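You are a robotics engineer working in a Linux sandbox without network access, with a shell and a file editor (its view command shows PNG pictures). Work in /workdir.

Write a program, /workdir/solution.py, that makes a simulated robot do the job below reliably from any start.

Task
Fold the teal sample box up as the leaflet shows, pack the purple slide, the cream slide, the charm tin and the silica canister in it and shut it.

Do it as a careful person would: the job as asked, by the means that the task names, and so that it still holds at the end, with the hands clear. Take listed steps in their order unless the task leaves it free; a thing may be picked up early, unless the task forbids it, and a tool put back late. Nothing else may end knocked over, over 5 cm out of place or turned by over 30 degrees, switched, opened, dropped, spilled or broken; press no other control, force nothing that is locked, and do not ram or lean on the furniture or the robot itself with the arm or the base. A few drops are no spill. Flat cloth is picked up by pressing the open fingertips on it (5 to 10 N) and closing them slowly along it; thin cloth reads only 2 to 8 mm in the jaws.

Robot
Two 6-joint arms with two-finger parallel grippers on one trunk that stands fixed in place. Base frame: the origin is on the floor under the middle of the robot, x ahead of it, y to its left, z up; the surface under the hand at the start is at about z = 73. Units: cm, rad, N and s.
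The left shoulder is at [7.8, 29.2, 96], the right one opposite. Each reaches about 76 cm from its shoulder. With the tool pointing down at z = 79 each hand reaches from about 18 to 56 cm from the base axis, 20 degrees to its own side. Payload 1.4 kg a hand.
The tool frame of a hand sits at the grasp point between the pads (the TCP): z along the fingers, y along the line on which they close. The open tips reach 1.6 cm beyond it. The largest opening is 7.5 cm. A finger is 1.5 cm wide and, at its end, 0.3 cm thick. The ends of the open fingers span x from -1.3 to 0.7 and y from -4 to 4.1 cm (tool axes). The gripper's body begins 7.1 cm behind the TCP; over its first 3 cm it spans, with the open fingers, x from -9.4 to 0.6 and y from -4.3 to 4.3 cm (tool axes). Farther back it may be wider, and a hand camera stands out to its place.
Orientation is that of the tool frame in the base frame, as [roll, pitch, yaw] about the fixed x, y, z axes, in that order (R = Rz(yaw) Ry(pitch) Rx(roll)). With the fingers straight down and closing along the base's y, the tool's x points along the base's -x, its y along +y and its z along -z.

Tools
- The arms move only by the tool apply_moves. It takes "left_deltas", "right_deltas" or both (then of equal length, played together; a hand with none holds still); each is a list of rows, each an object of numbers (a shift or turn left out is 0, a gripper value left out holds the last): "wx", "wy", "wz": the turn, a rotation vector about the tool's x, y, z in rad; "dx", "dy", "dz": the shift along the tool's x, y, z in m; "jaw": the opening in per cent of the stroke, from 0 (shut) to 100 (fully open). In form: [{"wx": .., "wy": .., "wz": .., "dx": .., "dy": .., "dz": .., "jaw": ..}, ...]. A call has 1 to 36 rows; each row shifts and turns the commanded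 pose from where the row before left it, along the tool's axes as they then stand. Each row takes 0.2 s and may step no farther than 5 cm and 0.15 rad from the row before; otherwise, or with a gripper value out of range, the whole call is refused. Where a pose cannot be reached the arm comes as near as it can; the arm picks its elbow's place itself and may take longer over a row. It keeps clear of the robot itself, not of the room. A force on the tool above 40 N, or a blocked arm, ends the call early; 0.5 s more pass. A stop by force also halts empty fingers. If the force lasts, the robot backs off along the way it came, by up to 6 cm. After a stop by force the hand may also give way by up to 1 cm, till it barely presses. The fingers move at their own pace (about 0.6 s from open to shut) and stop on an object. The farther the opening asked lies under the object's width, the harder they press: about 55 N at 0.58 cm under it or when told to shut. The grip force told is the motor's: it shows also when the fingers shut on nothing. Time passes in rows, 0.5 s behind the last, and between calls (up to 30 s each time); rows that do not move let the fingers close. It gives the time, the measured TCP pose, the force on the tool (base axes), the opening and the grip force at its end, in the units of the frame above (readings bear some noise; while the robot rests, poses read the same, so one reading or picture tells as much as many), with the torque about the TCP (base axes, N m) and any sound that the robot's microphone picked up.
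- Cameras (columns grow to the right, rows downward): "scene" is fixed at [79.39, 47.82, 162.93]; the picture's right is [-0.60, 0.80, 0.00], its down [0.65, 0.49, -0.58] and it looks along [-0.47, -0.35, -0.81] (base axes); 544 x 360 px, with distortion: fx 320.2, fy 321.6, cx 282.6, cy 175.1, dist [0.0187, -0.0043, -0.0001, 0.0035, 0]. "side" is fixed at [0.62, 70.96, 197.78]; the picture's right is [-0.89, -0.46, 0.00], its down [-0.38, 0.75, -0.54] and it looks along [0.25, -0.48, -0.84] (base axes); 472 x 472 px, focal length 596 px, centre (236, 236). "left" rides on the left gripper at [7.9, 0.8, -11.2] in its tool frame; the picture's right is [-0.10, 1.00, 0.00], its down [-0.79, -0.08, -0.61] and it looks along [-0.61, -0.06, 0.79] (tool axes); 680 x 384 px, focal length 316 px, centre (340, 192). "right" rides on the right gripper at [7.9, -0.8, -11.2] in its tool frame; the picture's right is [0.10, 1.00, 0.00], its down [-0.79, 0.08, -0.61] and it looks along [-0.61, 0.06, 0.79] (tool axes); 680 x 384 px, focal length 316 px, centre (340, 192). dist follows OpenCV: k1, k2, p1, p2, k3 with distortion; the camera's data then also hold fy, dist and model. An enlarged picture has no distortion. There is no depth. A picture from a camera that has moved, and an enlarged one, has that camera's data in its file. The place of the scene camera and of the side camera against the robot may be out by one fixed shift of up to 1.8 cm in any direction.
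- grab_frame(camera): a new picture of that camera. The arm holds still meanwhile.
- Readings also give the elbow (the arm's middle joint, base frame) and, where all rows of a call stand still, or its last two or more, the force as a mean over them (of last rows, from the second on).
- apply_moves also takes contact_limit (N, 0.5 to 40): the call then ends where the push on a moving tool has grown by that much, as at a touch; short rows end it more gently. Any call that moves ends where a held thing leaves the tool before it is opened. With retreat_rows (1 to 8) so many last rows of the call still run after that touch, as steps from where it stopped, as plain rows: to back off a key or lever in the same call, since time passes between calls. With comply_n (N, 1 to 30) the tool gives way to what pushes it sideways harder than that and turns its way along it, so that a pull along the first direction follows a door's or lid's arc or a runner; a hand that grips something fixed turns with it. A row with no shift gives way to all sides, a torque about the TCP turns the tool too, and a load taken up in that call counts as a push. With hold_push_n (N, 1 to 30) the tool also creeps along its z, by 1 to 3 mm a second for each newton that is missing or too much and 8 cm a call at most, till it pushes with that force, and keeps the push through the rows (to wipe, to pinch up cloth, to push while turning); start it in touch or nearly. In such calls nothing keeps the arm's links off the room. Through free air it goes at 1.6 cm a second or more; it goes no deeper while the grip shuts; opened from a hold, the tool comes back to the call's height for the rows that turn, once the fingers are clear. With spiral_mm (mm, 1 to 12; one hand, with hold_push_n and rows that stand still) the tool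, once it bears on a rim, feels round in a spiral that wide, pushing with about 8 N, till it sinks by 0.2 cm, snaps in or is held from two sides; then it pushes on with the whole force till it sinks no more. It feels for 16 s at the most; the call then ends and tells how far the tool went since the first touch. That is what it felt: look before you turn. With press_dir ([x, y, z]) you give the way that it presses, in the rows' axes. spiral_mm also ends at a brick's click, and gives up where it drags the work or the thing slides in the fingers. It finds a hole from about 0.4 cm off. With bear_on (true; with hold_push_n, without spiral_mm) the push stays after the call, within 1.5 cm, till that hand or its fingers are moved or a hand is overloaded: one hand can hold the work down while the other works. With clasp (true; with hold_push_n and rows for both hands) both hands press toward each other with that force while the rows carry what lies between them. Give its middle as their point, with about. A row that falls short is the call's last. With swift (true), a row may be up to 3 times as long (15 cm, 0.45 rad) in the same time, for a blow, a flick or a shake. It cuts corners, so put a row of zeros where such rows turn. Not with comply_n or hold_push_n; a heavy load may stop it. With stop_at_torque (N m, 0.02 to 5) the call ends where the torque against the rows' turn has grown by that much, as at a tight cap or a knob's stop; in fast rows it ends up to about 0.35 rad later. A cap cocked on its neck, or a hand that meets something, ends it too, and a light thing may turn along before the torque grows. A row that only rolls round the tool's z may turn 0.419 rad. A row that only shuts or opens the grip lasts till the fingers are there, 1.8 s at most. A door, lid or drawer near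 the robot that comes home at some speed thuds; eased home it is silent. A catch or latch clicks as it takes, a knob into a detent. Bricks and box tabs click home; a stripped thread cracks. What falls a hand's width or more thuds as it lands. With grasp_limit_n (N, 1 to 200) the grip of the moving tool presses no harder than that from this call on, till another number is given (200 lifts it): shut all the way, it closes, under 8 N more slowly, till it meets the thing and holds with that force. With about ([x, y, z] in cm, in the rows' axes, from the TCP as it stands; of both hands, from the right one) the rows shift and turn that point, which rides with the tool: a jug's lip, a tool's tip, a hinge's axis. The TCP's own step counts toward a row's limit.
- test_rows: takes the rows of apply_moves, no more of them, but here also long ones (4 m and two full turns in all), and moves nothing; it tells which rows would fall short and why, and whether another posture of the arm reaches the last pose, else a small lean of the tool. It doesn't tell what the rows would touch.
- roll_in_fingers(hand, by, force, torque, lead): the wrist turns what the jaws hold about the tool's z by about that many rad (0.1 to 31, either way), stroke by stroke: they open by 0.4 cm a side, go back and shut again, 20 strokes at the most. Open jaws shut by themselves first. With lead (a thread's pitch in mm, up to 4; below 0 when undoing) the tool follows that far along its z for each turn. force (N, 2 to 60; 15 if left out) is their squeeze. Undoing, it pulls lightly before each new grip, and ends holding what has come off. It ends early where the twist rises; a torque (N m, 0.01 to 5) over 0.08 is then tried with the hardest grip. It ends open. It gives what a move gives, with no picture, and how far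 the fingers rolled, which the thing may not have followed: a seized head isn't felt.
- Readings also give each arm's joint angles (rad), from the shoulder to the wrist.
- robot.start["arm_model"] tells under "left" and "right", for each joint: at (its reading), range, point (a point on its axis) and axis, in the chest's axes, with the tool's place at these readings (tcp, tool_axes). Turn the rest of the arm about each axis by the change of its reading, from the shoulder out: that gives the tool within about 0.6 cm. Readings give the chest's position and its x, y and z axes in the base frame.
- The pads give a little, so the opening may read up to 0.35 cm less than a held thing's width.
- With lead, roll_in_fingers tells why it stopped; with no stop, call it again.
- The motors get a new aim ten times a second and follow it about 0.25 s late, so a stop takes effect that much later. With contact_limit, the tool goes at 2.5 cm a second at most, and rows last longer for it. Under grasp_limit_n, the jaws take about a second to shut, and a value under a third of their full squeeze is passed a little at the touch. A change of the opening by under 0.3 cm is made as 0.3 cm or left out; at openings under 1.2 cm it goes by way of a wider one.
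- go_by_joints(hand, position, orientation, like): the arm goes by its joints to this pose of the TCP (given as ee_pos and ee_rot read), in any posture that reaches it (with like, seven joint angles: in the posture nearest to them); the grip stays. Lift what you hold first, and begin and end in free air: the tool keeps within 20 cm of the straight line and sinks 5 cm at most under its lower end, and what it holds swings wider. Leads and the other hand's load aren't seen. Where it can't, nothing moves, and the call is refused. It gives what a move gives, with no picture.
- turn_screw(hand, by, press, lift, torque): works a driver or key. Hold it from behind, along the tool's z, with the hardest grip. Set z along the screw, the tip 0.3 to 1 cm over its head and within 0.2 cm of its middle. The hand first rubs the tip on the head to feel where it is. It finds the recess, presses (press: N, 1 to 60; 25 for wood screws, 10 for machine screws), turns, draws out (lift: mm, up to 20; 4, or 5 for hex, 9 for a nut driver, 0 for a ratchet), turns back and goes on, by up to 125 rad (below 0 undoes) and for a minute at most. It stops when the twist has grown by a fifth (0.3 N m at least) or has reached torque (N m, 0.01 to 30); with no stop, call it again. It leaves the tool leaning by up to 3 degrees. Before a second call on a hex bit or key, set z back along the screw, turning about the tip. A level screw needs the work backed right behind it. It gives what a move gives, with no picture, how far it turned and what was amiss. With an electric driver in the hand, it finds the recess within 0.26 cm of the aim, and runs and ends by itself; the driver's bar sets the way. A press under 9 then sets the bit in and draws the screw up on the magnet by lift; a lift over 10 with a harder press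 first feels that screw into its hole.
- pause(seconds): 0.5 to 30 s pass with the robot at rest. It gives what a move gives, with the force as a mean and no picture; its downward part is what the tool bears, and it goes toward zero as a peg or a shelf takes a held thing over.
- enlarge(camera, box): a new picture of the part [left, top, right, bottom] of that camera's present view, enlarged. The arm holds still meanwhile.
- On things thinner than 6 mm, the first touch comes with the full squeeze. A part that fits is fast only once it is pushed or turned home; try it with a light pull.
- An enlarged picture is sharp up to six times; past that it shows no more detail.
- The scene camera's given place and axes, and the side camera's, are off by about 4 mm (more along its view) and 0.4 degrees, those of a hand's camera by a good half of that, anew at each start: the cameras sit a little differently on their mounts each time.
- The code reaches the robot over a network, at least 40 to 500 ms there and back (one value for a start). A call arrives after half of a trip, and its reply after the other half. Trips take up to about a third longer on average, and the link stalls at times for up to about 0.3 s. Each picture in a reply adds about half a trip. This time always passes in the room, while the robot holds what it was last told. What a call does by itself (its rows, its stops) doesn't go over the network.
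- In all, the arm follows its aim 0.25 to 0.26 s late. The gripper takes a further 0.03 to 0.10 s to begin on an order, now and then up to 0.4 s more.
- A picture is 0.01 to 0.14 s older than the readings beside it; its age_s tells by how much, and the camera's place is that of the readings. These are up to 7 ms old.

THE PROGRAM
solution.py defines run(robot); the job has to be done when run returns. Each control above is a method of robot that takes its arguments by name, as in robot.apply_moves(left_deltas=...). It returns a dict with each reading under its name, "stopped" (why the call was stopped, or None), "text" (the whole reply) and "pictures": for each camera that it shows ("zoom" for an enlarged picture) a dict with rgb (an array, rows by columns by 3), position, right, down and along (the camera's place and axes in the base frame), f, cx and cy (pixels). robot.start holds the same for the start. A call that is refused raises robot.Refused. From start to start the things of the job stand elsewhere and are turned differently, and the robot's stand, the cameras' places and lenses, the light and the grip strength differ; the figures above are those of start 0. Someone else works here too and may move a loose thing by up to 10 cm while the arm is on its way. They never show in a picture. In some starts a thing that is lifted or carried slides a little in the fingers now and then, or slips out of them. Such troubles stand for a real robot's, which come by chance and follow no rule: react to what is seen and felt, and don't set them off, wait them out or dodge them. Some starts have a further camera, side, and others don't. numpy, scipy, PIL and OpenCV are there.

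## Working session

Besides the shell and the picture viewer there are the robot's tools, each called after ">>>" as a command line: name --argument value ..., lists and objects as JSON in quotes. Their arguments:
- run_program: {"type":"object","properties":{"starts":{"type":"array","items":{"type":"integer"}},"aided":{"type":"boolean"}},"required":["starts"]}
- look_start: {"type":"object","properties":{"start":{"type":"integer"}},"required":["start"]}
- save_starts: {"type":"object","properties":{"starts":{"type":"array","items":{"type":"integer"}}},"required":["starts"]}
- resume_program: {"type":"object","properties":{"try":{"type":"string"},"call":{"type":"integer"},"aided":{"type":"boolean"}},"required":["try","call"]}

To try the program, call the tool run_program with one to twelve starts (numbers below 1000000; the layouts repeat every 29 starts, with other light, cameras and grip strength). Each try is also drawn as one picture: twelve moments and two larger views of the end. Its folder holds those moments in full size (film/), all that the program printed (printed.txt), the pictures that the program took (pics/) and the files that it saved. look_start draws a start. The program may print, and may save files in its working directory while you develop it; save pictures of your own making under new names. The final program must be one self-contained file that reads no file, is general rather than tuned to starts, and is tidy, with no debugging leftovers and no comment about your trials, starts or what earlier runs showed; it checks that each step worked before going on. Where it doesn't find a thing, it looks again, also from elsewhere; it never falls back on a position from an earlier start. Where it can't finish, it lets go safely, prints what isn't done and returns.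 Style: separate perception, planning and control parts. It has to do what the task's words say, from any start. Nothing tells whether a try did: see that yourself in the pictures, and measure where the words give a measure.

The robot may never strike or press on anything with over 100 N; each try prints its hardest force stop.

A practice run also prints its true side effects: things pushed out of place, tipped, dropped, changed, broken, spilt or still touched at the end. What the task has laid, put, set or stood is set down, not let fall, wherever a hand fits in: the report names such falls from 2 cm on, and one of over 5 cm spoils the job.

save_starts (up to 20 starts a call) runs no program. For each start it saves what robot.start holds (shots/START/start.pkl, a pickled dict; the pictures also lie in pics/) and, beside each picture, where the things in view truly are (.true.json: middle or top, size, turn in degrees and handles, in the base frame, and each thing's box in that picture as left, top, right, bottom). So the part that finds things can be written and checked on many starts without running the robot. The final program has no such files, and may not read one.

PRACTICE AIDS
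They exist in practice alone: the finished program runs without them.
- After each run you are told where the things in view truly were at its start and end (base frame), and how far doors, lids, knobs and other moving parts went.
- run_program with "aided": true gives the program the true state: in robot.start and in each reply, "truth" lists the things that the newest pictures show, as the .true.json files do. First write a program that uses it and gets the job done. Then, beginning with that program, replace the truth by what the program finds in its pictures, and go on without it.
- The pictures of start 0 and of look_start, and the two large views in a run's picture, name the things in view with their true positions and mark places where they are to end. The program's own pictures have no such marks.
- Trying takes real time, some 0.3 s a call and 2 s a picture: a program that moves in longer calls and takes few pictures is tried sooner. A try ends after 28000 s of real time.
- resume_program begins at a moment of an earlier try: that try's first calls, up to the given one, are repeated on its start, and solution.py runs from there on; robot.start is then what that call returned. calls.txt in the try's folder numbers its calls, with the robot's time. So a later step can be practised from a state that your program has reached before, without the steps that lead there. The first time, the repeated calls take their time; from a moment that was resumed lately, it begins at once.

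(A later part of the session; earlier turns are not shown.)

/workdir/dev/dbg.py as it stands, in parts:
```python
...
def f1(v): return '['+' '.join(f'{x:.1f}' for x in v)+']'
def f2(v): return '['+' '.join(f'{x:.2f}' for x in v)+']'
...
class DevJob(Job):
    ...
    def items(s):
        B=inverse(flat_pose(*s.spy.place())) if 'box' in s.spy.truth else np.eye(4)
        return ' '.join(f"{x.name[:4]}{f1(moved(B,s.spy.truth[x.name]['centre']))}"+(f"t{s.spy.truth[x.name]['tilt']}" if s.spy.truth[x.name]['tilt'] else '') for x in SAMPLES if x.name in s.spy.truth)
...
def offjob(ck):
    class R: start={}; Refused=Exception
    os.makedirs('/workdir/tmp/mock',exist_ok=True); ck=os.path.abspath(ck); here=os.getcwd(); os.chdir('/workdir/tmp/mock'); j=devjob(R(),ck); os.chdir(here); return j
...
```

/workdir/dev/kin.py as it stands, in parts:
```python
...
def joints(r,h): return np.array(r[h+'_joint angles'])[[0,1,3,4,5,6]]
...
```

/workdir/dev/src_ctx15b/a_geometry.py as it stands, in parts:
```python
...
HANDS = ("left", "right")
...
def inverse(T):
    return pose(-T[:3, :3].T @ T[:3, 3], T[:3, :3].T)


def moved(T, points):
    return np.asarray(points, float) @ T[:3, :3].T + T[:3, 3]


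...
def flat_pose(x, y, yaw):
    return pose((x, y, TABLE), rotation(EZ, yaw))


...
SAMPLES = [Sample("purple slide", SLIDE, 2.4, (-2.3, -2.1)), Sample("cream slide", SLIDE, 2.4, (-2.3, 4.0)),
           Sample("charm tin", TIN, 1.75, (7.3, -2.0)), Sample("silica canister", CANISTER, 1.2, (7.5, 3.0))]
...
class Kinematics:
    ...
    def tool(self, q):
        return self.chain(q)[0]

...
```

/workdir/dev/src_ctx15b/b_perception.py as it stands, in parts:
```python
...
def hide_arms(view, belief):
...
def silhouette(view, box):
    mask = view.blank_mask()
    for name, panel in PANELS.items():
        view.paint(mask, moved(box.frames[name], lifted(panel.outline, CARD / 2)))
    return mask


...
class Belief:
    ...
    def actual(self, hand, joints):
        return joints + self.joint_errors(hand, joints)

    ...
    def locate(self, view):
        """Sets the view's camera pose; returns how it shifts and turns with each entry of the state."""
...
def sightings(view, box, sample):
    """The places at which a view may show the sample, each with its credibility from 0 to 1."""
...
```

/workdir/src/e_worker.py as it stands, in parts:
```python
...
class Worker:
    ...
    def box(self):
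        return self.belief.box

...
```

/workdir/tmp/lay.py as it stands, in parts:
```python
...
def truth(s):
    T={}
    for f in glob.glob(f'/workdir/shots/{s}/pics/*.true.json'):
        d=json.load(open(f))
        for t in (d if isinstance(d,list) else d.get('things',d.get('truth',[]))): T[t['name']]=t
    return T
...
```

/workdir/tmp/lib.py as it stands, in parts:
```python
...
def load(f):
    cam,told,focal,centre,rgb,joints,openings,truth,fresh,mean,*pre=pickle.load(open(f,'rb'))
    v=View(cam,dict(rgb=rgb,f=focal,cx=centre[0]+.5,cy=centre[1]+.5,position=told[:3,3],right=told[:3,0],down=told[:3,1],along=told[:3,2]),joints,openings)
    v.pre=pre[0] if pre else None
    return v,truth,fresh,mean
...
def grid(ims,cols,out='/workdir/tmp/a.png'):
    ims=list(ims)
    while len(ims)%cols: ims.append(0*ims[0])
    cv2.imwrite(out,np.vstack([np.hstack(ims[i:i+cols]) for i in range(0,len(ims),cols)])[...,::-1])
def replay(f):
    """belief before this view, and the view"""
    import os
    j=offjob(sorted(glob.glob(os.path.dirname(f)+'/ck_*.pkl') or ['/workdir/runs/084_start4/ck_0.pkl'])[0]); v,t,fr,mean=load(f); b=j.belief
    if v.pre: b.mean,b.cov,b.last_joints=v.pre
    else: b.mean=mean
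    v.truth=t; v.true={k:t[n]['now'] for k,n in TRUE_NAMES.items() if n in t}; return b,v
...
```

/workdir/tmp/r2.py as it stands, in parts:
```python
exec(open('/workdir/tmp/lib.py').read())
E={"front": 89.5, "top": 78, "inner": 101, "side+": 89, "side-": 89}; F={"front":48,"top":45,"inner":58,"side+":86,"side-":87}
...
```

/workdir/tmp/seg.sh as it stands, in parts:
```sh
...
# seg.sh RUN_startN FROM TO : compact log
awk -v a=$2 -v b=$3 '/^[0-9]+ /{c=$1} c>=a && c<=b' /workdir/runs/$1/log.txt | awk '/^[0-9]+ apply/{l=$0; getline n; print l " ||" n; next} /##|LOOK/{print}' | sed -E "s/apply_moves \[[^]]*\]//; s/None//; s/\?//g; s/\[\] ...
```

View /workdir/tmp/a.png

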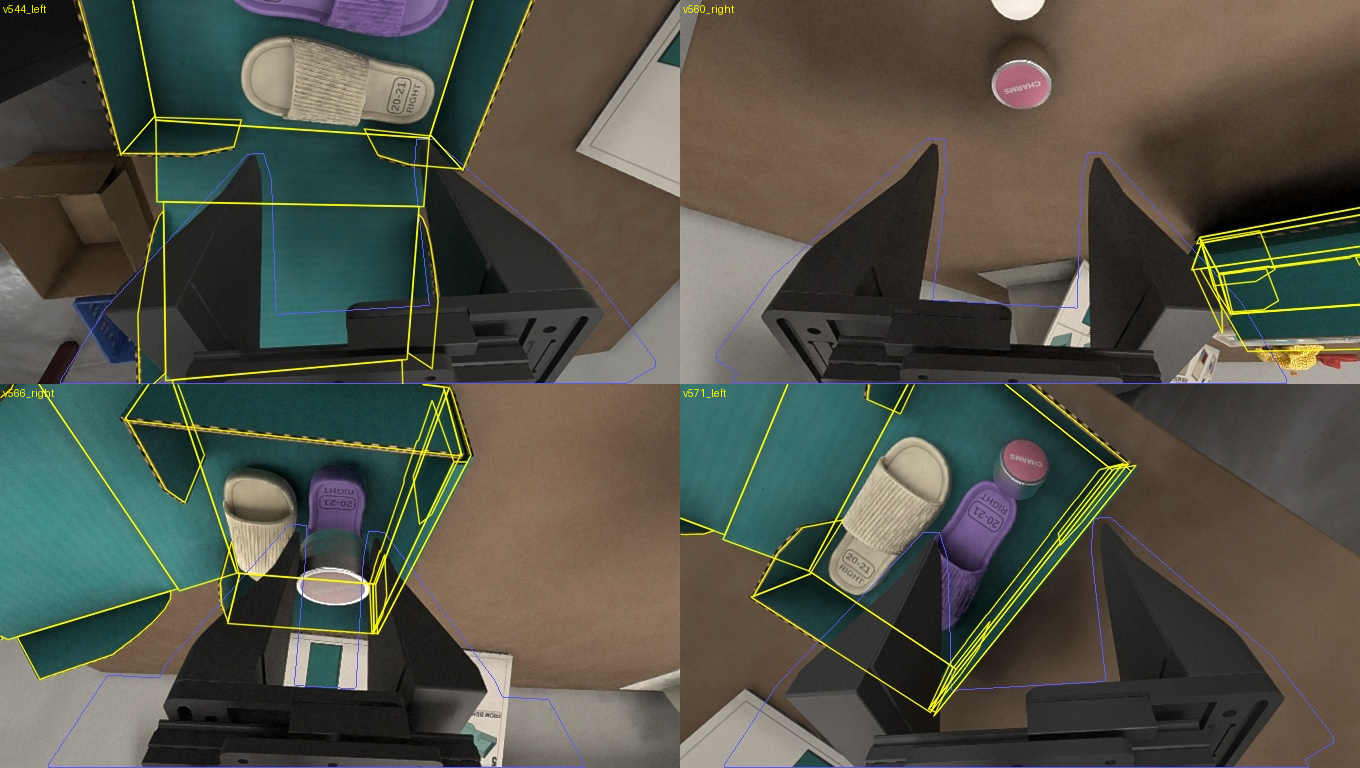

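```bash
cd /workdir; cat > tmp/inhand.py <<'E'
exec(open('/workdir/tmp/lib.py').read())
for run in sorted(glob.glob('/workdir/runs/11[5-8]_*')):
    L=open(run+'/log.txt').read().split('\n'); name=None
    for i,l in enumerate(L):
        if '## CARRY' in l: name=' '.join(l.split()[3:5]); into='True' in l
        if '## HELD True' in l and into:
            beg=next((x for x in L[i:i+4] if 'BEGIN' in x),None)
            lk=next((x for x in L[i:i+14] if ' LOOK ' in x),None)
            if not beg or not lk: continue
            n,_,hand=lk.split()[:3]; f=f'{run}/v{int(n):03d}_{hand}.vw'
            b,v=replay(f); b.mean=load(f)[3]; t=v.truth[name]; bx=v.truth['box']
            B=inverse(flat_pose(bx['centre'][0],bx['centre'][1],bx['yaw']))
            c=moved(B,t['centre']); M=inverse(b.box.place)@b.arms[hand].tool(b.actual(hand,v.joints[hand]))
            pad=moved(M,(-.45,0,.8))
            s=next(x for x in L[i:] if 'SIGHT '+name in x); n2=int(s.split()[0]); f2_=glob.glob(f'{run}/v{n2:03d}_*.vw')[0]; T=load(f2_)[1]; t2=T[name]; bx=T['box']
            c2=moved(inverse(flat_pose(bx['centre'][0],bx['centre'][1],bx['yaw'])),t2['centre'])
            P=np.array(eval(beg.split('p=')[1].split(']')[0].replace(' ',',')+']')); 
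            print(run[-12:],name[:4],hand[0],'tilt%.0f'%np.degrees(np.arccos(-M[2,2])),'off',f1(c-pad),'t',t['tilt'],'fresh' if name in load(f)[2] else 'OLD','| plan',f1(P[:2]+M[:2,:3]@(-.45,0,.8)),'end',f1(c2),t2['tilt'],beg.split()[4])
E
python tmp/inhand.py 2>&1 | grep -v "purp\|crea"
```

```text
/115_start16 char r tilt0 off [-0.3 0.4 0.1] t 1 fresh | plan [7.3 -2.0] end [6.9 -1.4 1.4] 0 m=-0.23
/115_start16 sili r tilt1 off [-0.3 0.4 0.5] t 1 fresh | plan [7.6 3.0] end [7.2 3.1 1.8] 0 m=-0.27
/115_start17 char r tilt0 off [0.2 0.1 0.0] t 1 fresh | plan [7.3 -2.0] end [7.3 -1.8 1.4] 0 m=-0.24
/115_start17 sili r tilt1 off [-0.1 0.3 0.5] t 1 fresh | plan [7.6 3.0] end [7.6 3.1 1.8] 0 m=-0.17
/115_start18 char r tilt10 off [0.2 0.1 0.3] t 1 fresh | plan [-7.3 -2.0] end [-7.3 -1.8 1.4] 0 m=-0.13
/115_start18 sili r tilt0 off [0.3 0.0 0.7] t 1 fresh | plan [-7.4 3.0] end [-7.4 2.8 1.8] 0 m=-0.21
/115_start19 char r tilt20 off [-0.5 0.1 -0.2] t 1 fresh | plan [7.3 -2.0] end [7.0 -1.8 1.4] 0 m=-0.05
/115_start19 sili r tilt0 off [-0.4 0.2 0.6] t 1 fresh | plan [7.6 3.0] end [7.3 3.2 1.8] 0 m=-0.23
/115_start20 char r tilt0 off [-0.1 0.3 0.1] t 1 fresh | plan [7.3 -2.0] end [7.2 -1.9 1.4] 0 m=-0.18
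/115_start20 sili r tilt0 off [-0.1 0.1 0.6] t 1 fresh | plan [7.6 3.0] end [7.5 2.9 1.8] 0 m=-0.19
/116_start22 char r tilt1 off [0.0 0.0 0.4] t 1 fresh | plan [-7.3 -3.0] end [-7.2 -2.8 1.4] 0 m=-1.27
/116_start22 sili r tilt0 off [0.1 -0.1 0.6] t 1 fresh | plan [-7.5 3.0] end [-7.5 2.8 1.8] 0 m=-0.14
/117_start21 char r tilt1 off [-0.0 0.1 0.0] t 0 fresh | plan [7.3 -2.0] end [7.3 -2.0 1.4] 0 m=-0.11
/117_start21 sili r tilt0 off [-0.2 0.3 0.6] t 1 fresh | plan [7.6 3.0] end [7.1 3.1 1.8] 0 m=-0.20
/117_start24 char r tilt0 off [-0.1 0.5 0.1] t 1 fresh | plan [7.3 -2.0] end [7.1 -1.8 1.4] 0 m=-0.32
/117_start24 sili r tilt0 off [0.3 0.1 0.5] t 1 fresh | plan [7.6 3.0] end [7.6 3.1 1.8] 0 m=-0.20
/117_start25 char r tilt0 off [-0.3 0.3 0.2] t 0 fresh | plan [7.3 -2.0] end [6.9 -1.3 1.4] 0 m=-0.15
/117_start25 sili r tilt0 off [-0.3 0.3 0.6] t 1 fresh | plan [7.5 3.0] end [7.0 3.4 1.8] 0 m=-0.34
/117_start26 char r tilt1 off [-0.1 0.4 0.2] t 0 fresh | plan [7.3 -2.0] end [7.5 -1.6 1.4] 0 m=-0.28
/117_start26 sili r tilt1 off [-0.4 0.3 0.6] t 2 fresh | plan [7.5 3.0] end [7.6 3.3 1.8] 0 m=-0.23
/117_start28 char r tilt1 off [-0.3 0.4 0.2] t 0 fresh | plan [7.3 -2.0] end [7.1 -1.7 1.4] 0 m=-0.15
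/117_start28 sili r tilt20 off [-0.4 0.4 0.3] t 3 fresh | plan [7.5 3.0] end [7.0 3.2 1.8] 0 m=-0.13
118_start119 char r tilt0 off [0.5 0.6 0.1] t 0 fresh | plan [-7.4 -2.0] end [-7.3 -1.4 1.4] 0 m=-0.01
118_start119 sili r tilt0 off [0.4 0.6 0.8] t 0 fresh | plan [-7.5 3.0] end [-7.5 3.4 1.8] 0 m=-0.11
118_start120 char r tilt0 off [0.0 -0.1 0.2] t 0 fresh | plan [7.3 -2.0] end [7.5 -2.0 1.4] 0 m=-0.28
118_start120 sili r tilt0 off [-0.2 -0.1 0.7] t 0 fresh | plan [7.5 3.0] end [7.6 3.0 1.8] 0 m=-0.23
118_start123 char r tilt20 off [-0.6 0.1 -0.3] t 1 fresh | plan [7.3 -2.0] end [6.9 -2.5 2.2] 38 m=-0.41
118_start123 sili r tilt9 off [0.3 0.4 0.4] t 1 fresh | plan [7.5 3.0] end [7.7 3.4 1.8] 0 m=-0.08
118_start127 char r tilt10 off [0.1 -0.1 0.0] t 1 fresh | plan [7.3 -2.0] end [7.2 -1.9 1.4] 0 m=-0.30
118_start127 sili r tilt55 off [-0.2 -0.4 -1.4] t 0 fresh | plan [7.5 4.0] end [7.2 2.5 1.5] 90 m=-1.49
118_start139 char r tilt0 off [-0.6 0.6 -0.3] t 3 fresh | plan [7.3 -2.0] end [7.0 -1.4 1.4] 0 m=-0.15
118_start143 char r tilt0 off [-0.1 0.3 0.1] t 1 fresh | plan [7.3 -2.0] end [7.2 -1.9 1.4] 0 m=-0.28
118_start143 sili r tilt1 off [-0.1 0.2 0.6] t 0 fresh | plan [7.5 3.0] end [7.3 2.8 1.8] 0 m=-0.21
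```

```bash
cd /workdir; python tmp/inhand.py 2>&1 | grep "purp\|crea" | cut -c1-120; sed -n 255,283p src/a_geometry.py; python - <<'E'
import pickle
for f in ('v544_left','v566_right','v571_left'):
    T=pickle.load(open(f'/workdir/runs/118_start123/{f}.vw','rb'))[7]
    for k in ('box','purple slide','charm tin'): print(f,k,{a:b for a,b in T[k].items() if a in('centre','yaw','tilt','size')})
E
```

```text
/115_start16 purp l tilt19 off [-1.6 -0.2 1.1] t 1 fresh | plan [-1.1 -2.1] end [-2.2 -2.2 2.5] 0 m=-0.17
/115_start16 crea l tilt1 off [-1.1 -0.3 1.4] t 1 fresh | plan [-1.0 4.0] end [-1.7 3.4 2.5] 0 m=-0.85
/115_start17 purp l tilt0 off [-0.9 -0.2 1.5] t 1 fresh | plan [-1.1 -2.1] end [-2.2 -2.2 2.5] 0 m=-0.15
/115_start17 crea l tilt36 off [-1.1 -0.0 0.9] t 1 fresh | plan [-0.9 4.0] end [-1.9 3.8 2.5] 0 m=-0.73
/115_start18 purp l tilt30 off [0.6 0.1 0.9] t 0 fresh | plan [0.9 -2.1] end [1.7 -1.4 2.5] 0 m=-0.15
/115_start18 crea l tilt19 off [1.2 0.4 1.1] t 0 fresh | plan [1.1 4.0] end [2.5 4.4 2.5] 0 m=-0.91
/115_start19 purp l tilt0 off [-1.4 0.1 1.3] t 0 fresh | plan [-0.9 -2.1] end [-2.3 -2.0 2.5] 0 m=-0.11
/115_start19 crea l tilt42 off [-3.1 0.3 1.0] t 1 fresh | plan [0.5 4.0] end [-2.8 4.1 2.5] 0 m=-0.56
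/115_start20 purp l tilt1 off [-1.3 -0.2 1.3] t 2 fresh | plan [-1.1 -2.1] end [-2.2 -2.2 2.5] 0 m=-0.15
/115_start20 crea l tilt19 off [-0.8 -0.2 1.0] t 1 fresh | plan [-1.1 4.0] end [-1.7 3.1 2.5] 0 m=-0.18
/116_start22 purp l tilt19 off [-0.7 -0.1 1.0] t 0 fresh | plan [2.5 -1.1] end [1.1 -1.2 2.5] 0 m=-1.23
/116_start22 crea l tilt9 off [1.7 -0.2 1.2] t 1 fresh | plan [0.9 4.0] end [2.2 3.8 2.5] 0 m=-1.19
/117_start21 purp l tilt1 off [-0.8 0.0 1.5] t 1 fresh | plan [-1.1 -2.1] end [-2.4 -2.4 2.5] 0 m=-0.13
/117_start21 crea l tilt1 off [-0.9 0.3 1.3] t 0 fresh | plan [-1.1 4.0] end [-2.5 3.5 2.5] 0 m=-0.62
/117_start24 purp l tilt20 off [1.3 0.0 1.2] t 1 fresh | plan [-3.5 -2.1] end [-1.9 -1.8 2.5] 0 m=-0.18
/117_start24 crea l tilt9 off [-1.6 0.3 1.2] t 1 fresh | plan [-0.9 4.0] end [-2.4 3.9 2.5] 0 m=-0.42
/117_start25 purp l tilt0 off [-1.0 -0.2 1.4] t 1 fresh | plan [-1.2 -2.1] end [-2.0 -2.3 2.5] 0 m=-0.16
/117_start25 crea l tilt20 off [-1.6 -0.2 1.0] t 0 fresh | plan [-1.1 4.0] end [-2.7 3.3 2.5] 0 m=-0.05
/117_start26 purp l tilt1 off [-1.1 0.0 1.4] t 1 fresh | plan [-1.1 -2.1] end [-2.1 -1.8 2.5] 0 m=-0.17
/117_start26 crea l tilt0 off [-1.1 0.1 1.4] t 1 fresh | plan [-1.0 4.0] end [-2.1 4.5 2.5] 0 m=-0.93
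/117_start28 purp l tilt0 off [-1.6 0.3 1.4] t 1 fresh | plan [-0.9 -2.1] end [-2.3 -1.9 2.5] 0 m=-0.18
/117_start28 crea l tilt41 off [-4.5 0.3 0.9] t 1 fresh | plan [1.7 4.0] end [-3.8 4.6 2.5] 0 m=-0.44
/117_start28 crea l tilt20 off [-2.1 -0.1 1.0] t 1 fresh | plan [-0.9 4.0] end [-2.5 3.4 2.5] 0 m=-0.06
118_start119 purp l tilt30 off [-2.0 -0.1 0.8] t 1 fresh | plan [5.1 -2.1] end [2.9 -2.0 2.5] 0 m=-1.42
118_start119 crea l tilt20 off [1.8 0.5 1.1] t 1 fresh | plan [1.1 4.0] end [2.7 4.3 2.5] 0 m=-0.07
118_start120 purp l tilt0 off [-0.8 0.1 1.6] t 1 fresh | plan [-1.1 -2.1] end [-1.7 -2.0 2.5] 0 m=-0.19
118_start120 crea l tilt19 off [-1.1 0.1 1.2] t 0 fresh | plan [-1.1 4.0] end [-1.8 3.7 2.5] 0 m=-0.11
118_start123 purp l tilt36 off [-2.3 -0.1 0.9] t 1 fresh | plan [-1.1 -2.1] end [-3.4 -2.1 2.5] 0 m=-0.74
118_start123 purp l tilt10 off [-3.7 -0.3 1.3] t 0 fresh | plan [2.1 -2.1] end [-1.5 -2.3 2.5] 0 m=-0.20
118_start123 crea l tilt20 off [-1.5 -0.0 1.1] t 1 fresh | plan [-0.9 4.0] end [-2.3 3.6 2.5] 0 m=-0.02
118_start127 purp l tilt1 off [-0.9 0.1 1.5] t 2 fresh | plan [-1.0 -2.1] end [-1.8 -2.1 2.5] 0 m=-0.17
118_start127 crea l tilt19 off [-0.8 0.2 1.1] t 1 fresh | plan [-1.1 4.0] end [-1.5 4.1 2.5] 0 m=-0.04
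118_start139 purp l tilt20 off [-1.3 0.1 1.0] t 1 fresh | plan [-0.9 -2.1] end [-1.5 -2.0 2.5] 0 m=-0.20
118_start139 crea l tilt20 off [-2.0 0.3 1.1] t 1 fresh | plan [-0.9 4.0] end [-2.6 4.0 2.5] 0 m=-0.13
118_start143 purp l tilt0 off [-0.9 -0.0 1.5] t 0 fresh | plan [-1.0 -2.1] end [-1.9 -2.1 2.5] 0 m=-0.16
118_start143 crea l tilt30 off [-1.8 0.4 1.0] t 0 fresh | plan [-1.1 4.0] end [-2.6 3.9 2.5] 0 m=-0.17
# ======================================================================================================

def sole(*stations):
    """A piece of a slide's sole, from its (y, left edge, right edge) at some stations."""
    return np.array([(x, y, z) for y, *edges in stations for x in edges for z in (0.2, 1.5)])


def disc(radius, z):
    return np.array([(radius * cos(angle), radius * sin(angle), z) for angle in range(0, 360, 20)])


SLIDE = [sole((-6.7, -0.4, 0.4), (-6.3, -1.35, 1.3), (-5.5, -1.8, 1.8), (-4.2, -1.95, 1.9), (-2, -1.85, 1.95)),
         sole((-2, -1.85, 1.95), (0, -2.0, 2.15), (2, -2.35, 2.55)),
         sole((2, -2.35, 2.55), (4.2, -2.3, 2.5), (5.5, -1.9, 2.0), (6.3, -1.3, 1.2), (6.7, -0.2, 0.2)),
         np.array([(half * cos(angle), y, 1.5 + rise * sin(angle))
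                   for y, half, rise in ((-1.15, 2.2, 2.8), (3.7, 2.5, 1.1)) for angle in range(0, 181, 30)])]
TIN, CANISTER = ([np.vstack([disc(radius, 0), disc(radius, height)])] for radius, height in ((1.75, 2.2), (1.2, 3.0)))


@dataclass
class Sample:
    name: str
    parts: list
    radius: float  # round its spine
    slot: tuple  # its place in the box: toward the robot, and toward the lid
    place: np.ndarray = None  # x, y, yaw

    @property
    def is_slide(self):
v544_left box {'centre': [47.5, 7.8, 73.1], 'size': [21.3, 15.3, 0.3], 'yaw': 174.0, 'tilt': 0}
v544_left purple slide {'centre': [49.1, 10.1, 75.5], 'size': [5.3, 13.4, 4.4], 'yaw': -93.0, 'tilt': 0}
v544_left charm tin {'centre': [68.0, -30.0, 74.1], 'size': [3.5, 3.5, 2.2], 'yaw': -22.0, 'tilt': 0}
v566_right box {'centre': [47.5, 7.8, 73.1], 'size': [21.3, 15.3, 0.3], 'yaw': 174.0, 'tilt': 0}
v566_right purple slide {'centre': [49.1, 10.1, 75.5], 'size': [5.3, 13.4, 4.4], 'yaw': -93.0, 'tilt': 0}
v566_right charm tin {'centre': [41.1, 10.5, 82.9], 'size': [3.5, 3.5, 2.2], 'yaw': -69.0, 'tilt': 1}
v571_left box {'centre': [47.5, 8.0, 73.1], 'size': [21.3, 15.3, 0.3], 'yaw': 174.0, 'tilt': 0}
v571_left purple slide {'centre': [49.2, 10.3, 75.5], 'size': [5.3, 13.4, 4.4], 'yaw': -94.0, 'tilt': 0}
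v571_left charm tin {'centre': [40.9, 11.2, 75.2], 'size': [3.5, 3.5, 2.2], 'yaw': -74.0, 'tilt': 38}
```

```bash
cd /workdir; cat > tmp/t1.py <<'E'
exec(open('/workdir/tmp/lib.py').read())
def located(f):
    b,v=replay(f); b.mean=load(f)[3]; b.last_joints=dict(v.joints); b.locate(v); hide_arms(v,b); return b,v
ims=[]
for f,px in (('118_start139/v577_right',(365,40)),('118_start139/v583_right',(365,35)),('118_start127/v574_right',(345,85)),('118_start139/v574_right',(346,80))):
    b,v=located(f'/workdir/runs/{f}.vw'); t=v.tones
    l=np.log(cv2.GaussianBlur(v.rgb.astype(np.float32),(0,0),1)+4); s=np.dstack([l[...,0]-l[...,1],l[...,2]-l[...,1],l[...,1]])
    print(f,'side',s[px[1],px[0]],'ground',s[px[1],px[0]-45],s[px[1],px[0]-120],[(round(w,2),f1(x.place)) for w,x in sightings(v,b.box,SAMPLES[3])])
    im=v.rgb.copy(); m=np.dstack([t.pale,t.bare,t.purple]).astype(np.uint8)*200
    ims+=[im[:150,200:500],m[:150,200:500]]
grid([cv2.resize(i,None,fx=1.5,fy=1.5) for i in ims],2)
E
python tmp/t1.py
```

```text
118_start139/v577_right side [ 0.15 -0.21  4.53] ground [ 0.27 -0.35  3.96] [ 0.26 -0.35  4.01] []
118_start139/v583_right side [ 0.14 -0.22  4.58] ground [ 0.26 -0.34  4.09] [ 0.26 -0.34  4.02] []
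118_start127/v574_right side [ 0.03 -0.09  4.54] ground [ 0.16 -0.21  4.51] [ 0.14 -0.22  4.57] [(np.float64(0.9), '[72.4 -12.1 -0.0]')]
118_start139/v574_right side [ 0.14 -0.2   4.82] ground [ 0.26 -0.33  4.56] [ 0.26 -0.32  4.61] [(np.float64(0.99), '[65.2 -46.9 0.0]')]
```

View /workdir/tmp/a.png

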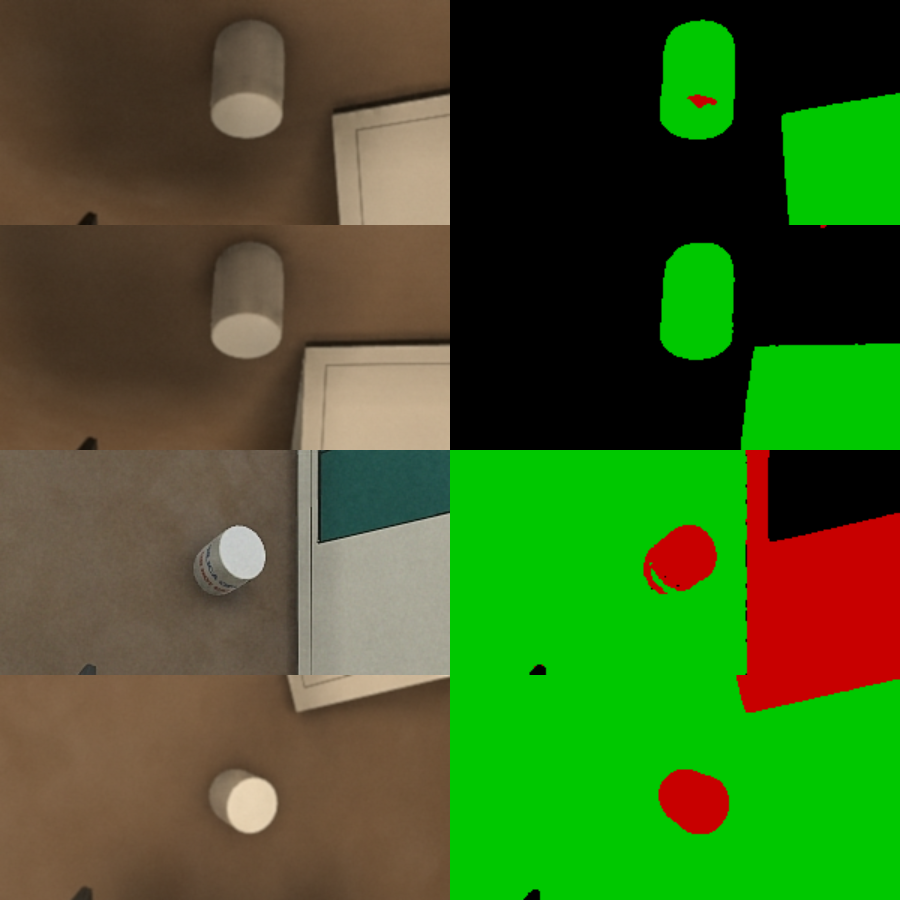

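```bash
cd /workdir; cat > tmp/t2.py <<'E'
exec(open('/workdir/tmp/lib.py').read())
def located(f,b):
    v,t,fr,mean=load(f); b.mean=mean; b.last_joints=dict(v.joints); b.locate(v); hide_arms(v,b); return v
for run in sorted(glob.glob('/workdir/runs/11[578]_*')):
    j=offjob(run+'/ck_0.pkl'); b=j.belief; n0=j.spy.n; R={h:[] for h in HANDS}; O={h:[] for h in HANDS}
    for f in sorted(glob.glob(run+'/v*.vw')):
        n=int(f.split('/v')[-1][:3])
        if n>n0 and n%4: continue
        v=located(f,b); l=np.log(cv2.GaussianBlur(v.rgb.astype(np.float32),(0,0),1)+4); s=np.dstack([l[...,0]-l[...,1],l[...,2]-l[...,1],l[...,1]])
        brown=(abs(s[...,:2]-(.21,-.23))<.12).all(-1)&(v.hidden==0)
        if brown.sum()>2000: O[v.camera].append(np.median(s[brown],0))
        sil=silhouette(v,b.box); ring=(cv2.dilate(sil,np.ones((41,41)))>cv2.dilate(sil,np.ones((11,11))))&(v.hidden==0)
        if ring.sum()>1500 and n<=n0: R[v.camera].append(np.median(s[ring],0))
    for h in HANDS:
        r=np.array(R[h]); o=np.array(O[h]); m=np.median(r,0)
        print(run[-12:],h[0],len(r),f2(m),'dev',f2(abs(r-m).max(0)),'old off',(abs(o-m)[:,:2].max(1)>.04).sum(),'of',len(o),f2(abs(o-m).max(0)))
E
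time python tmp/t2.py
```

```text
/115_start16 l 5 [0.19 -0.22 4.71] dev [0.00 0.00 0.10] old off 0 of 21 [0.02 0.02 0.40]
/115_start16 r 7 [0.19 -0.22 4.69] dev [0.00 0.01 0.13] old off 0 of 18 [0.02 0.03 0.19]
/115_start17 l 7 [0.16 -0.19 4.63] dev [0.00 0.01 0.35] old off 0 of 17 [0.01 0.01 0.30]
/115_start17 r 4 [0.15 -0.15 4.64] dev [0.01 0.01 0.01] old off 0 of 16 [0.01 0.02 0.23]
/115_start18 l 6 [0.19 -0.25 4.94] dev [0.02 0.02 0.06] old off 2 of 23 [0.04 0.05 0.29]
/115_start18 r 6 [0.18 -0.23 4.88] dev [0.03 0.03 0.10] old off 3 of 21 [0.04 0.05 0.24]
/115_start19 l 7 [0.14 -0.15 4.72] dev [0.01 0.03 0.09] old off 2 of 26 [0.02 0.06 0.14]
/115_start19 r 6 [0.18 -0.19 4.76] dev [0.01 0.01 0.11] old off 0 of 20 [0.02 0.04 0.18]
/115_start20 l 6 [0.22 -0.24 4.77] dev [0.01 0.01 0.11] old off 1 of 25 [0.11 0.11 1.17]
/115_start20 r 6 [0.22 -0.24 4.74] dev [0.11 0.12 0.14] old off 1 of 20 [0.08 0.07 0.85]
/115_start22 l 6 [0.16 -0.22 5.05] dev [0.01 0.01 0.18] old off 0 of 13 [0.02 0.03 0.29]
/115_start22 r 4 [0.09 -0.15 5.15] dev [0.01 0.02 0.10] old off 0 of 17 [0.03 0.03 0.55]
/117_start21 l 5 [0.17 -0.20 4.75] dev [0.00 0.00 0.07] old off 0 of 19 [0.01 0.01 0.29]
/117_start21 r 7 [0.18 -0.21 4.74] dev [0.00 0.01 0.16] old off 0 of 18 [0.01 0.02 0.63]Traceback (most recent call last):
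  File "/workdir/tmp/t2.py", line 5, in <module>
    j=offjob(run+'/ck_0.pkl'); b=j.belief; n0=j.spy.n; R={h:[] for h in HANDS}; O={h:[] for h in HANDS}
  File "<string>", line 2681, in offjob
  File "<string>", line 2652, in devjob
  File "<string>", line 2592, in setup
  File "<string>", line 2581, in load_state
FileNotFoundError: [Errno 2] No such file or directory: '/workdir/runs/117_start23/ck_0.pkl'

real	0m9.084s
user	0m7.510s
sys	0m0.448s
```

```bash
cd /workdir; sed -i "s#glob.glob('/workdir/runs/11\[578\]_\*')):#[os.path.dirname(x) for x in glob.glob('/workdir/runs/*/ck_0.pkl') if x[14:17]>='100' and x[14:17] not in('115',)]):#" tmp/t2.py; time python tmp/t2.py 2>&1 | cut -c1-110
```

```text
s/100_start1 l 6 [0.18 -0.22 4.66] dev [0.01 0.01 0.06] old off 0 of 14 [0.02 0.02 0.21]
s/100_start1 r 6 [0.18 -0.20 4.61] dev [0.01 0.01 0.06] old off 0 of 14 [0.02 0.03 0.27]
s/101_start1 l 6 [0.18 -0.22 4.67] dev [0.01 0.01 0.06] old off 0 of 16 [0.01 0.01 0.21]
s/101_start1 r 6 [0.17 -0.20 4.62] dev [0.01 0.01 0.06] old off 0 of 22 [0.01 0.01 0.25]
/101_start11 l 7 [0.16 -0.18 4.54] dev [0.02 0.03 0.08] old off 1 of 21 [0.01 0.09 0.21]
/101_start11 r 7 [0.20 -0.21 4.68] dev [0.12 0.13 0.18] old off 0 of 20 [0.01 0.02 0.20]
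s/101_start3 l 4 [0.20 -0.21 4.67] dev [0.00 0.01 0.09] old off 0 of 27 [0.02 0.04 0.26]
s/101_start3 r 6 [0.24 -0.24 4.52] dev [0.00 0.01 0.08] old off 0 of 12 [0.01 0.01 0.20]
s/101_start7 l 6 [0.21 -0.28 4.76] dev [0.01 0.02 0.09] old off 0 of 31 [0.03 0.03 0.20]
s/101_start7 r 6 [0.18 -0.24 4.57] dev [0.02 0.01 0.19] old off 0 of 30 [0.01 0.02 0.25]
s/102_start0 l 6 [0.20 -0.24 4.76] dev [0.01 0.01 0.07] old off 0 of 11 [0.02 0.02 0.35]
s/102_start0 r 5 [0.17 -0.22 4.77] dev [0.01 0.01 0.16] old off 0 of 12 [0.01 0.01 0.25]
s/102_start2 l 6 [0.24 -0.28 4.70] dev [0.01 0.02 0.22] old off 5 of 30 [0.13 0.14 0.59]
s/102_start2 r 6 [0.26 -0.31 4.41] dev [0.01 0.01 0.15] old off 5 of 22 [0.14 0.16 0.24]
s/102_start3 l 4 [0.20 -0.21 4.67] dev [0.00 0.01 0.09] old off 0 of 25 [0.02 0.04 0.22]
s/102_start3 r 6 [0.24 -0.24 4.51] dev [0.00 0.01 0.08] old off 0 of 17 [0.01 0.01 0.20]
s/102_start5 l 5 [0.16 -0.19 4.73] dev [0.00 0.01 0.13] old off 0 of 17 [0.01 0.01 0.17]
s/102_start5 r 7 [0.18 -0.21 4.63] dev [0.00 0.01 0.23] old off 0 of 13 [0.01 0.02 0.21]
s/102_start6 l 6 [0.15 -0.21 4.62] dev [0.03 0.02 0.17] old off 0 of 22 [0.03 0.03 0.28]
s/102_start6 r 6 [0.16 -0.21 4.33] dev [0.03 0.02 0.18] old off 0 of 18 [0.03 0.02 0.21]
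s/102_start8 l 5 [0.21 -0.24 4.70] dev [0.01 0.01 0.21] old off 0 of 17 [0.03 0.03 0.34]
s/102_start8 r 7 [0.15 -0.20 4.66] dev [0.01 0.01 0.16] old off 0 of 11 [0.01 0.01 0.22]
s/105_start0 l 6 [0.20 -0.24 4.75] dev [0.01 0.01 0.08] old off 0 of 27 [0.02 0.01 0.43]
s/105_start0 r 5 [0.17 -0.22 4.77] dev [0.01 0.02 0.16] old off 0 of 18 [0.01 0.01 0.31]
/105_start10 l 6 [0.19 -0.21 4.66] dev [0.01 0.01 0.05] old off 0 of 20 [0.02 0.02 0.37]
/105_start10 r 6 [0.20 -0.25 4.58] dev [0.00 0.01 0.07] old off 0 of 24 [0.01 0.01 0.25]
/105_start12 l 5 [0.23 -0.31 4.67] dev [0.01 0.01 0.07] old off 2 of 19 [0.11 0.10 0.78]
/105_start12 r 7 [0.20 -0.28 4.54] dev [0.11 0.11 0.15] old off 1 of 17 [0.08 0.05 0.17]
/105_start13 l 6 [0.18 -0.25 4.64] dev [0.00 0.00 0.08] old off 0 of 24 [0.01 0.01 0.29]
/105_start13 r 6 [0.17 -0.23 4.74] dev [0.00 0.01 0.11] old off 0 of 26 [0.01 0.02 0.38]
s/105_start5 l 5 [0.16 -0.19 4.74] dev [0.00 0.01 0.13] old off 0 of 20 [0.02 0.02 0.37]
s/105_start5 r 7 [0.18 -0.21 4.63] dev [0.00 0.01 0.22] old off 0 of 19 [0.02 0.02 0.27]
s/105_start8 l 5 [0.21 -0.24 4.69] dev [0.01 0.01 0.19] old off 0 of 14 [0.02 0.02 0.34]
s/105_start8 r 7 [0.15 -0.20 4.65] dev [0.01 0.02 0.16] old off 0 of 20 [0.02 0.02 0.21]
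/109_start12 l 5 [0.22 -0.31 4.67] dev [0.01 0.01 0.06] old off 1 of 17 [0.10 0.09 0.54]
/109_start12 r 7 [0.20 -0.28 4.54] dev [0.11 0.11 0.15] old off 1 of 15 [0.04 0.04 0.17]
/109_start14 l 6 [0.15 -0.13 4.73] dev [0.02 0.02 0.30] old off 1 of 23 [0.03 0.05 0.26]
/109_start14 r 6 [0.11 -0.10 4.70] dev [0.02 0.03 0.22] old off 7 of 17 [0.03 0.09 0.52]
/109_start15 l 5 [0.29 -0.28 4.69] dev [0.00 0.01 0.09] old off 1 of 20 [0.13 0.07 0.30]
/109_start15 r 7 [0.22 -0.25 4.60] dev [0.01 0.02 0.13] old off 0 of 16 [0.02 0.02 0.17]
s/109_start4 l 6 [0.20 -0.24 4.69] dev [0.03 0.04 0.17] old off 1 of 12 [0.03 0.04 0.24]
s/109_start4 r 6 [0.22 -0.23 4.71] dev [0.02 0.03 0.20] old off 0 of 13 [0.04 0.03 0.22]
s/109_start7 l 6 [0.21 -0.28 4.75] dev [0.01 0.02 0.09] old off 0 of 19 [0.03 0.02 0.28]
s/109_start7 r 6 [0.18 -0.24 4.57] dev [0.02 0.01 0.19] old off 0 of 18 [0.01 0.02 0.21]
s/109_start9 l 7 [0.18 -0.20 4.71] dev [0.01 0.01 0.14] old off 0 of 17 [0.01 0.01 0.14]
s/109_start9 r 6 [0.21 -0.22 4.67] dev [0.01 0.01 0.06] old off 0 of 22 [0.01 0.02 0.15]
/117_start21 l 5 [0.17 -0.20 4.75] dev [0.00 0.00 0.07] old off 0 of 19 [0.01 0.01 0.29]
/117_start21 r 7 [0.18 -0.21 4.74] dev [0.00 0.01 0.16] old off 0 of 18 [0.01 0.02 0.63]
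/117_start24 l 5 [0.24 -0.23 4.61] dev [0.02 0.02 0.17] old off 2 of 24 [0.05 0.04 0.44]
/117_start24 r 7 [0.19 -0.19 4.58] dev [0.01 0.02 0.21] old off 0 of 16 [0.03 0.03 0.23]
/117_start25 l 7 [0.21 -0.28 4.63] dev [0.01 0.01 0.13] old off 0 of 14 [0.01 0.01 0.15]
/117_start25 r 5 [0.25 -0.31 4.59] dev [0.00 0.00 0.12] old off 2 of 19 [0.12 0.09 0.20]
/117_start26 l 5 [0.16 -0.21 4.84] dev [0.01 0.01 0.11] old off 0 of 16 [0.01 0.01 0.30]
/117_start26 r 7 [0.17 -0.19 4.77] dev [0.01 0.01 0.12] old off 0 of 17 [0.01 0.01 0.21]
/117_start28 l 6 [0.11 -0.15 4.61] dev [0.01 0.01 0.10] old off 0 of 22 [0.01 0.02 0.20]
/117_start28 r 6 [0.14 -0.16 4.10] dev [0.01 0.01 0.13] old off 0 of 19 [0.01 0.02 0.16]
118_start119 l 4 [0.23 -0.27 4.86] dev [0.01 0.02 0.16] old off 3 of 16 [0.04 0.06 0.41]
118_start119 r 7 [0.22 -0.25 4.80] dev [0.01 0.05 0.19] old off 0 of 20 [0.02 0.03 0.53]
118_start120 l 6 [0.24 -0.24 4.60] dev [0.00 0.01 0.06] old off 0 of 19 [0.01 0.02 0.29]
118_start120 r 6 [0.23 -0.25 4.60] dev [0.00 0.01 0.05] old off 0 of 16 [0.01 0.02 0.17]
118_start123 l 6 [0.19 -0.21 4.49] dev [0.01 0.01 0.10] old off 1 of 22 [0.01 0.07 0.41]
118_start123 r 6 [0.20 -0.21 4.66] dev [0.01 0.01 0.16] old off 0 of 22 [0.01 0.02 0.13]
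118_start127 l 7 [0.12 -0.19 4.87] dev [0.02 0.02 0.16] old off 1 of 23 [0.03 0.05 0.50]
118_start127 r 7 [0.13 -0.18 4.63] dev [0.07 0.08 0.36] old off 5 of 20 [0.04 0.06 0.31]
118_start139 l 5 [0.18 -0.29 4.66] dev [0.01 0.01 0.07] old off 0 of 18 [0.01 0.02 0.18]
118_start139 r 9 [0.26 -0.32 4.56] dev [0.01 0.02 0.13] old off 8 of 21 [0.15 0.16 0.57]
118_start143 l 5 [0.15 -0.19 4.76] dev [0.01 0.01 0.10] old off 0 of 23 [0.02 0.02 0.42]
118_start143 r 7 [0.20 -0.22 4.73] dev [0.00 0.01 0.07] old off 0 of 18 [0.01 0.01 0.22]
real	0m48.921s
user	0m32.441s
sys	0m2.409s
```

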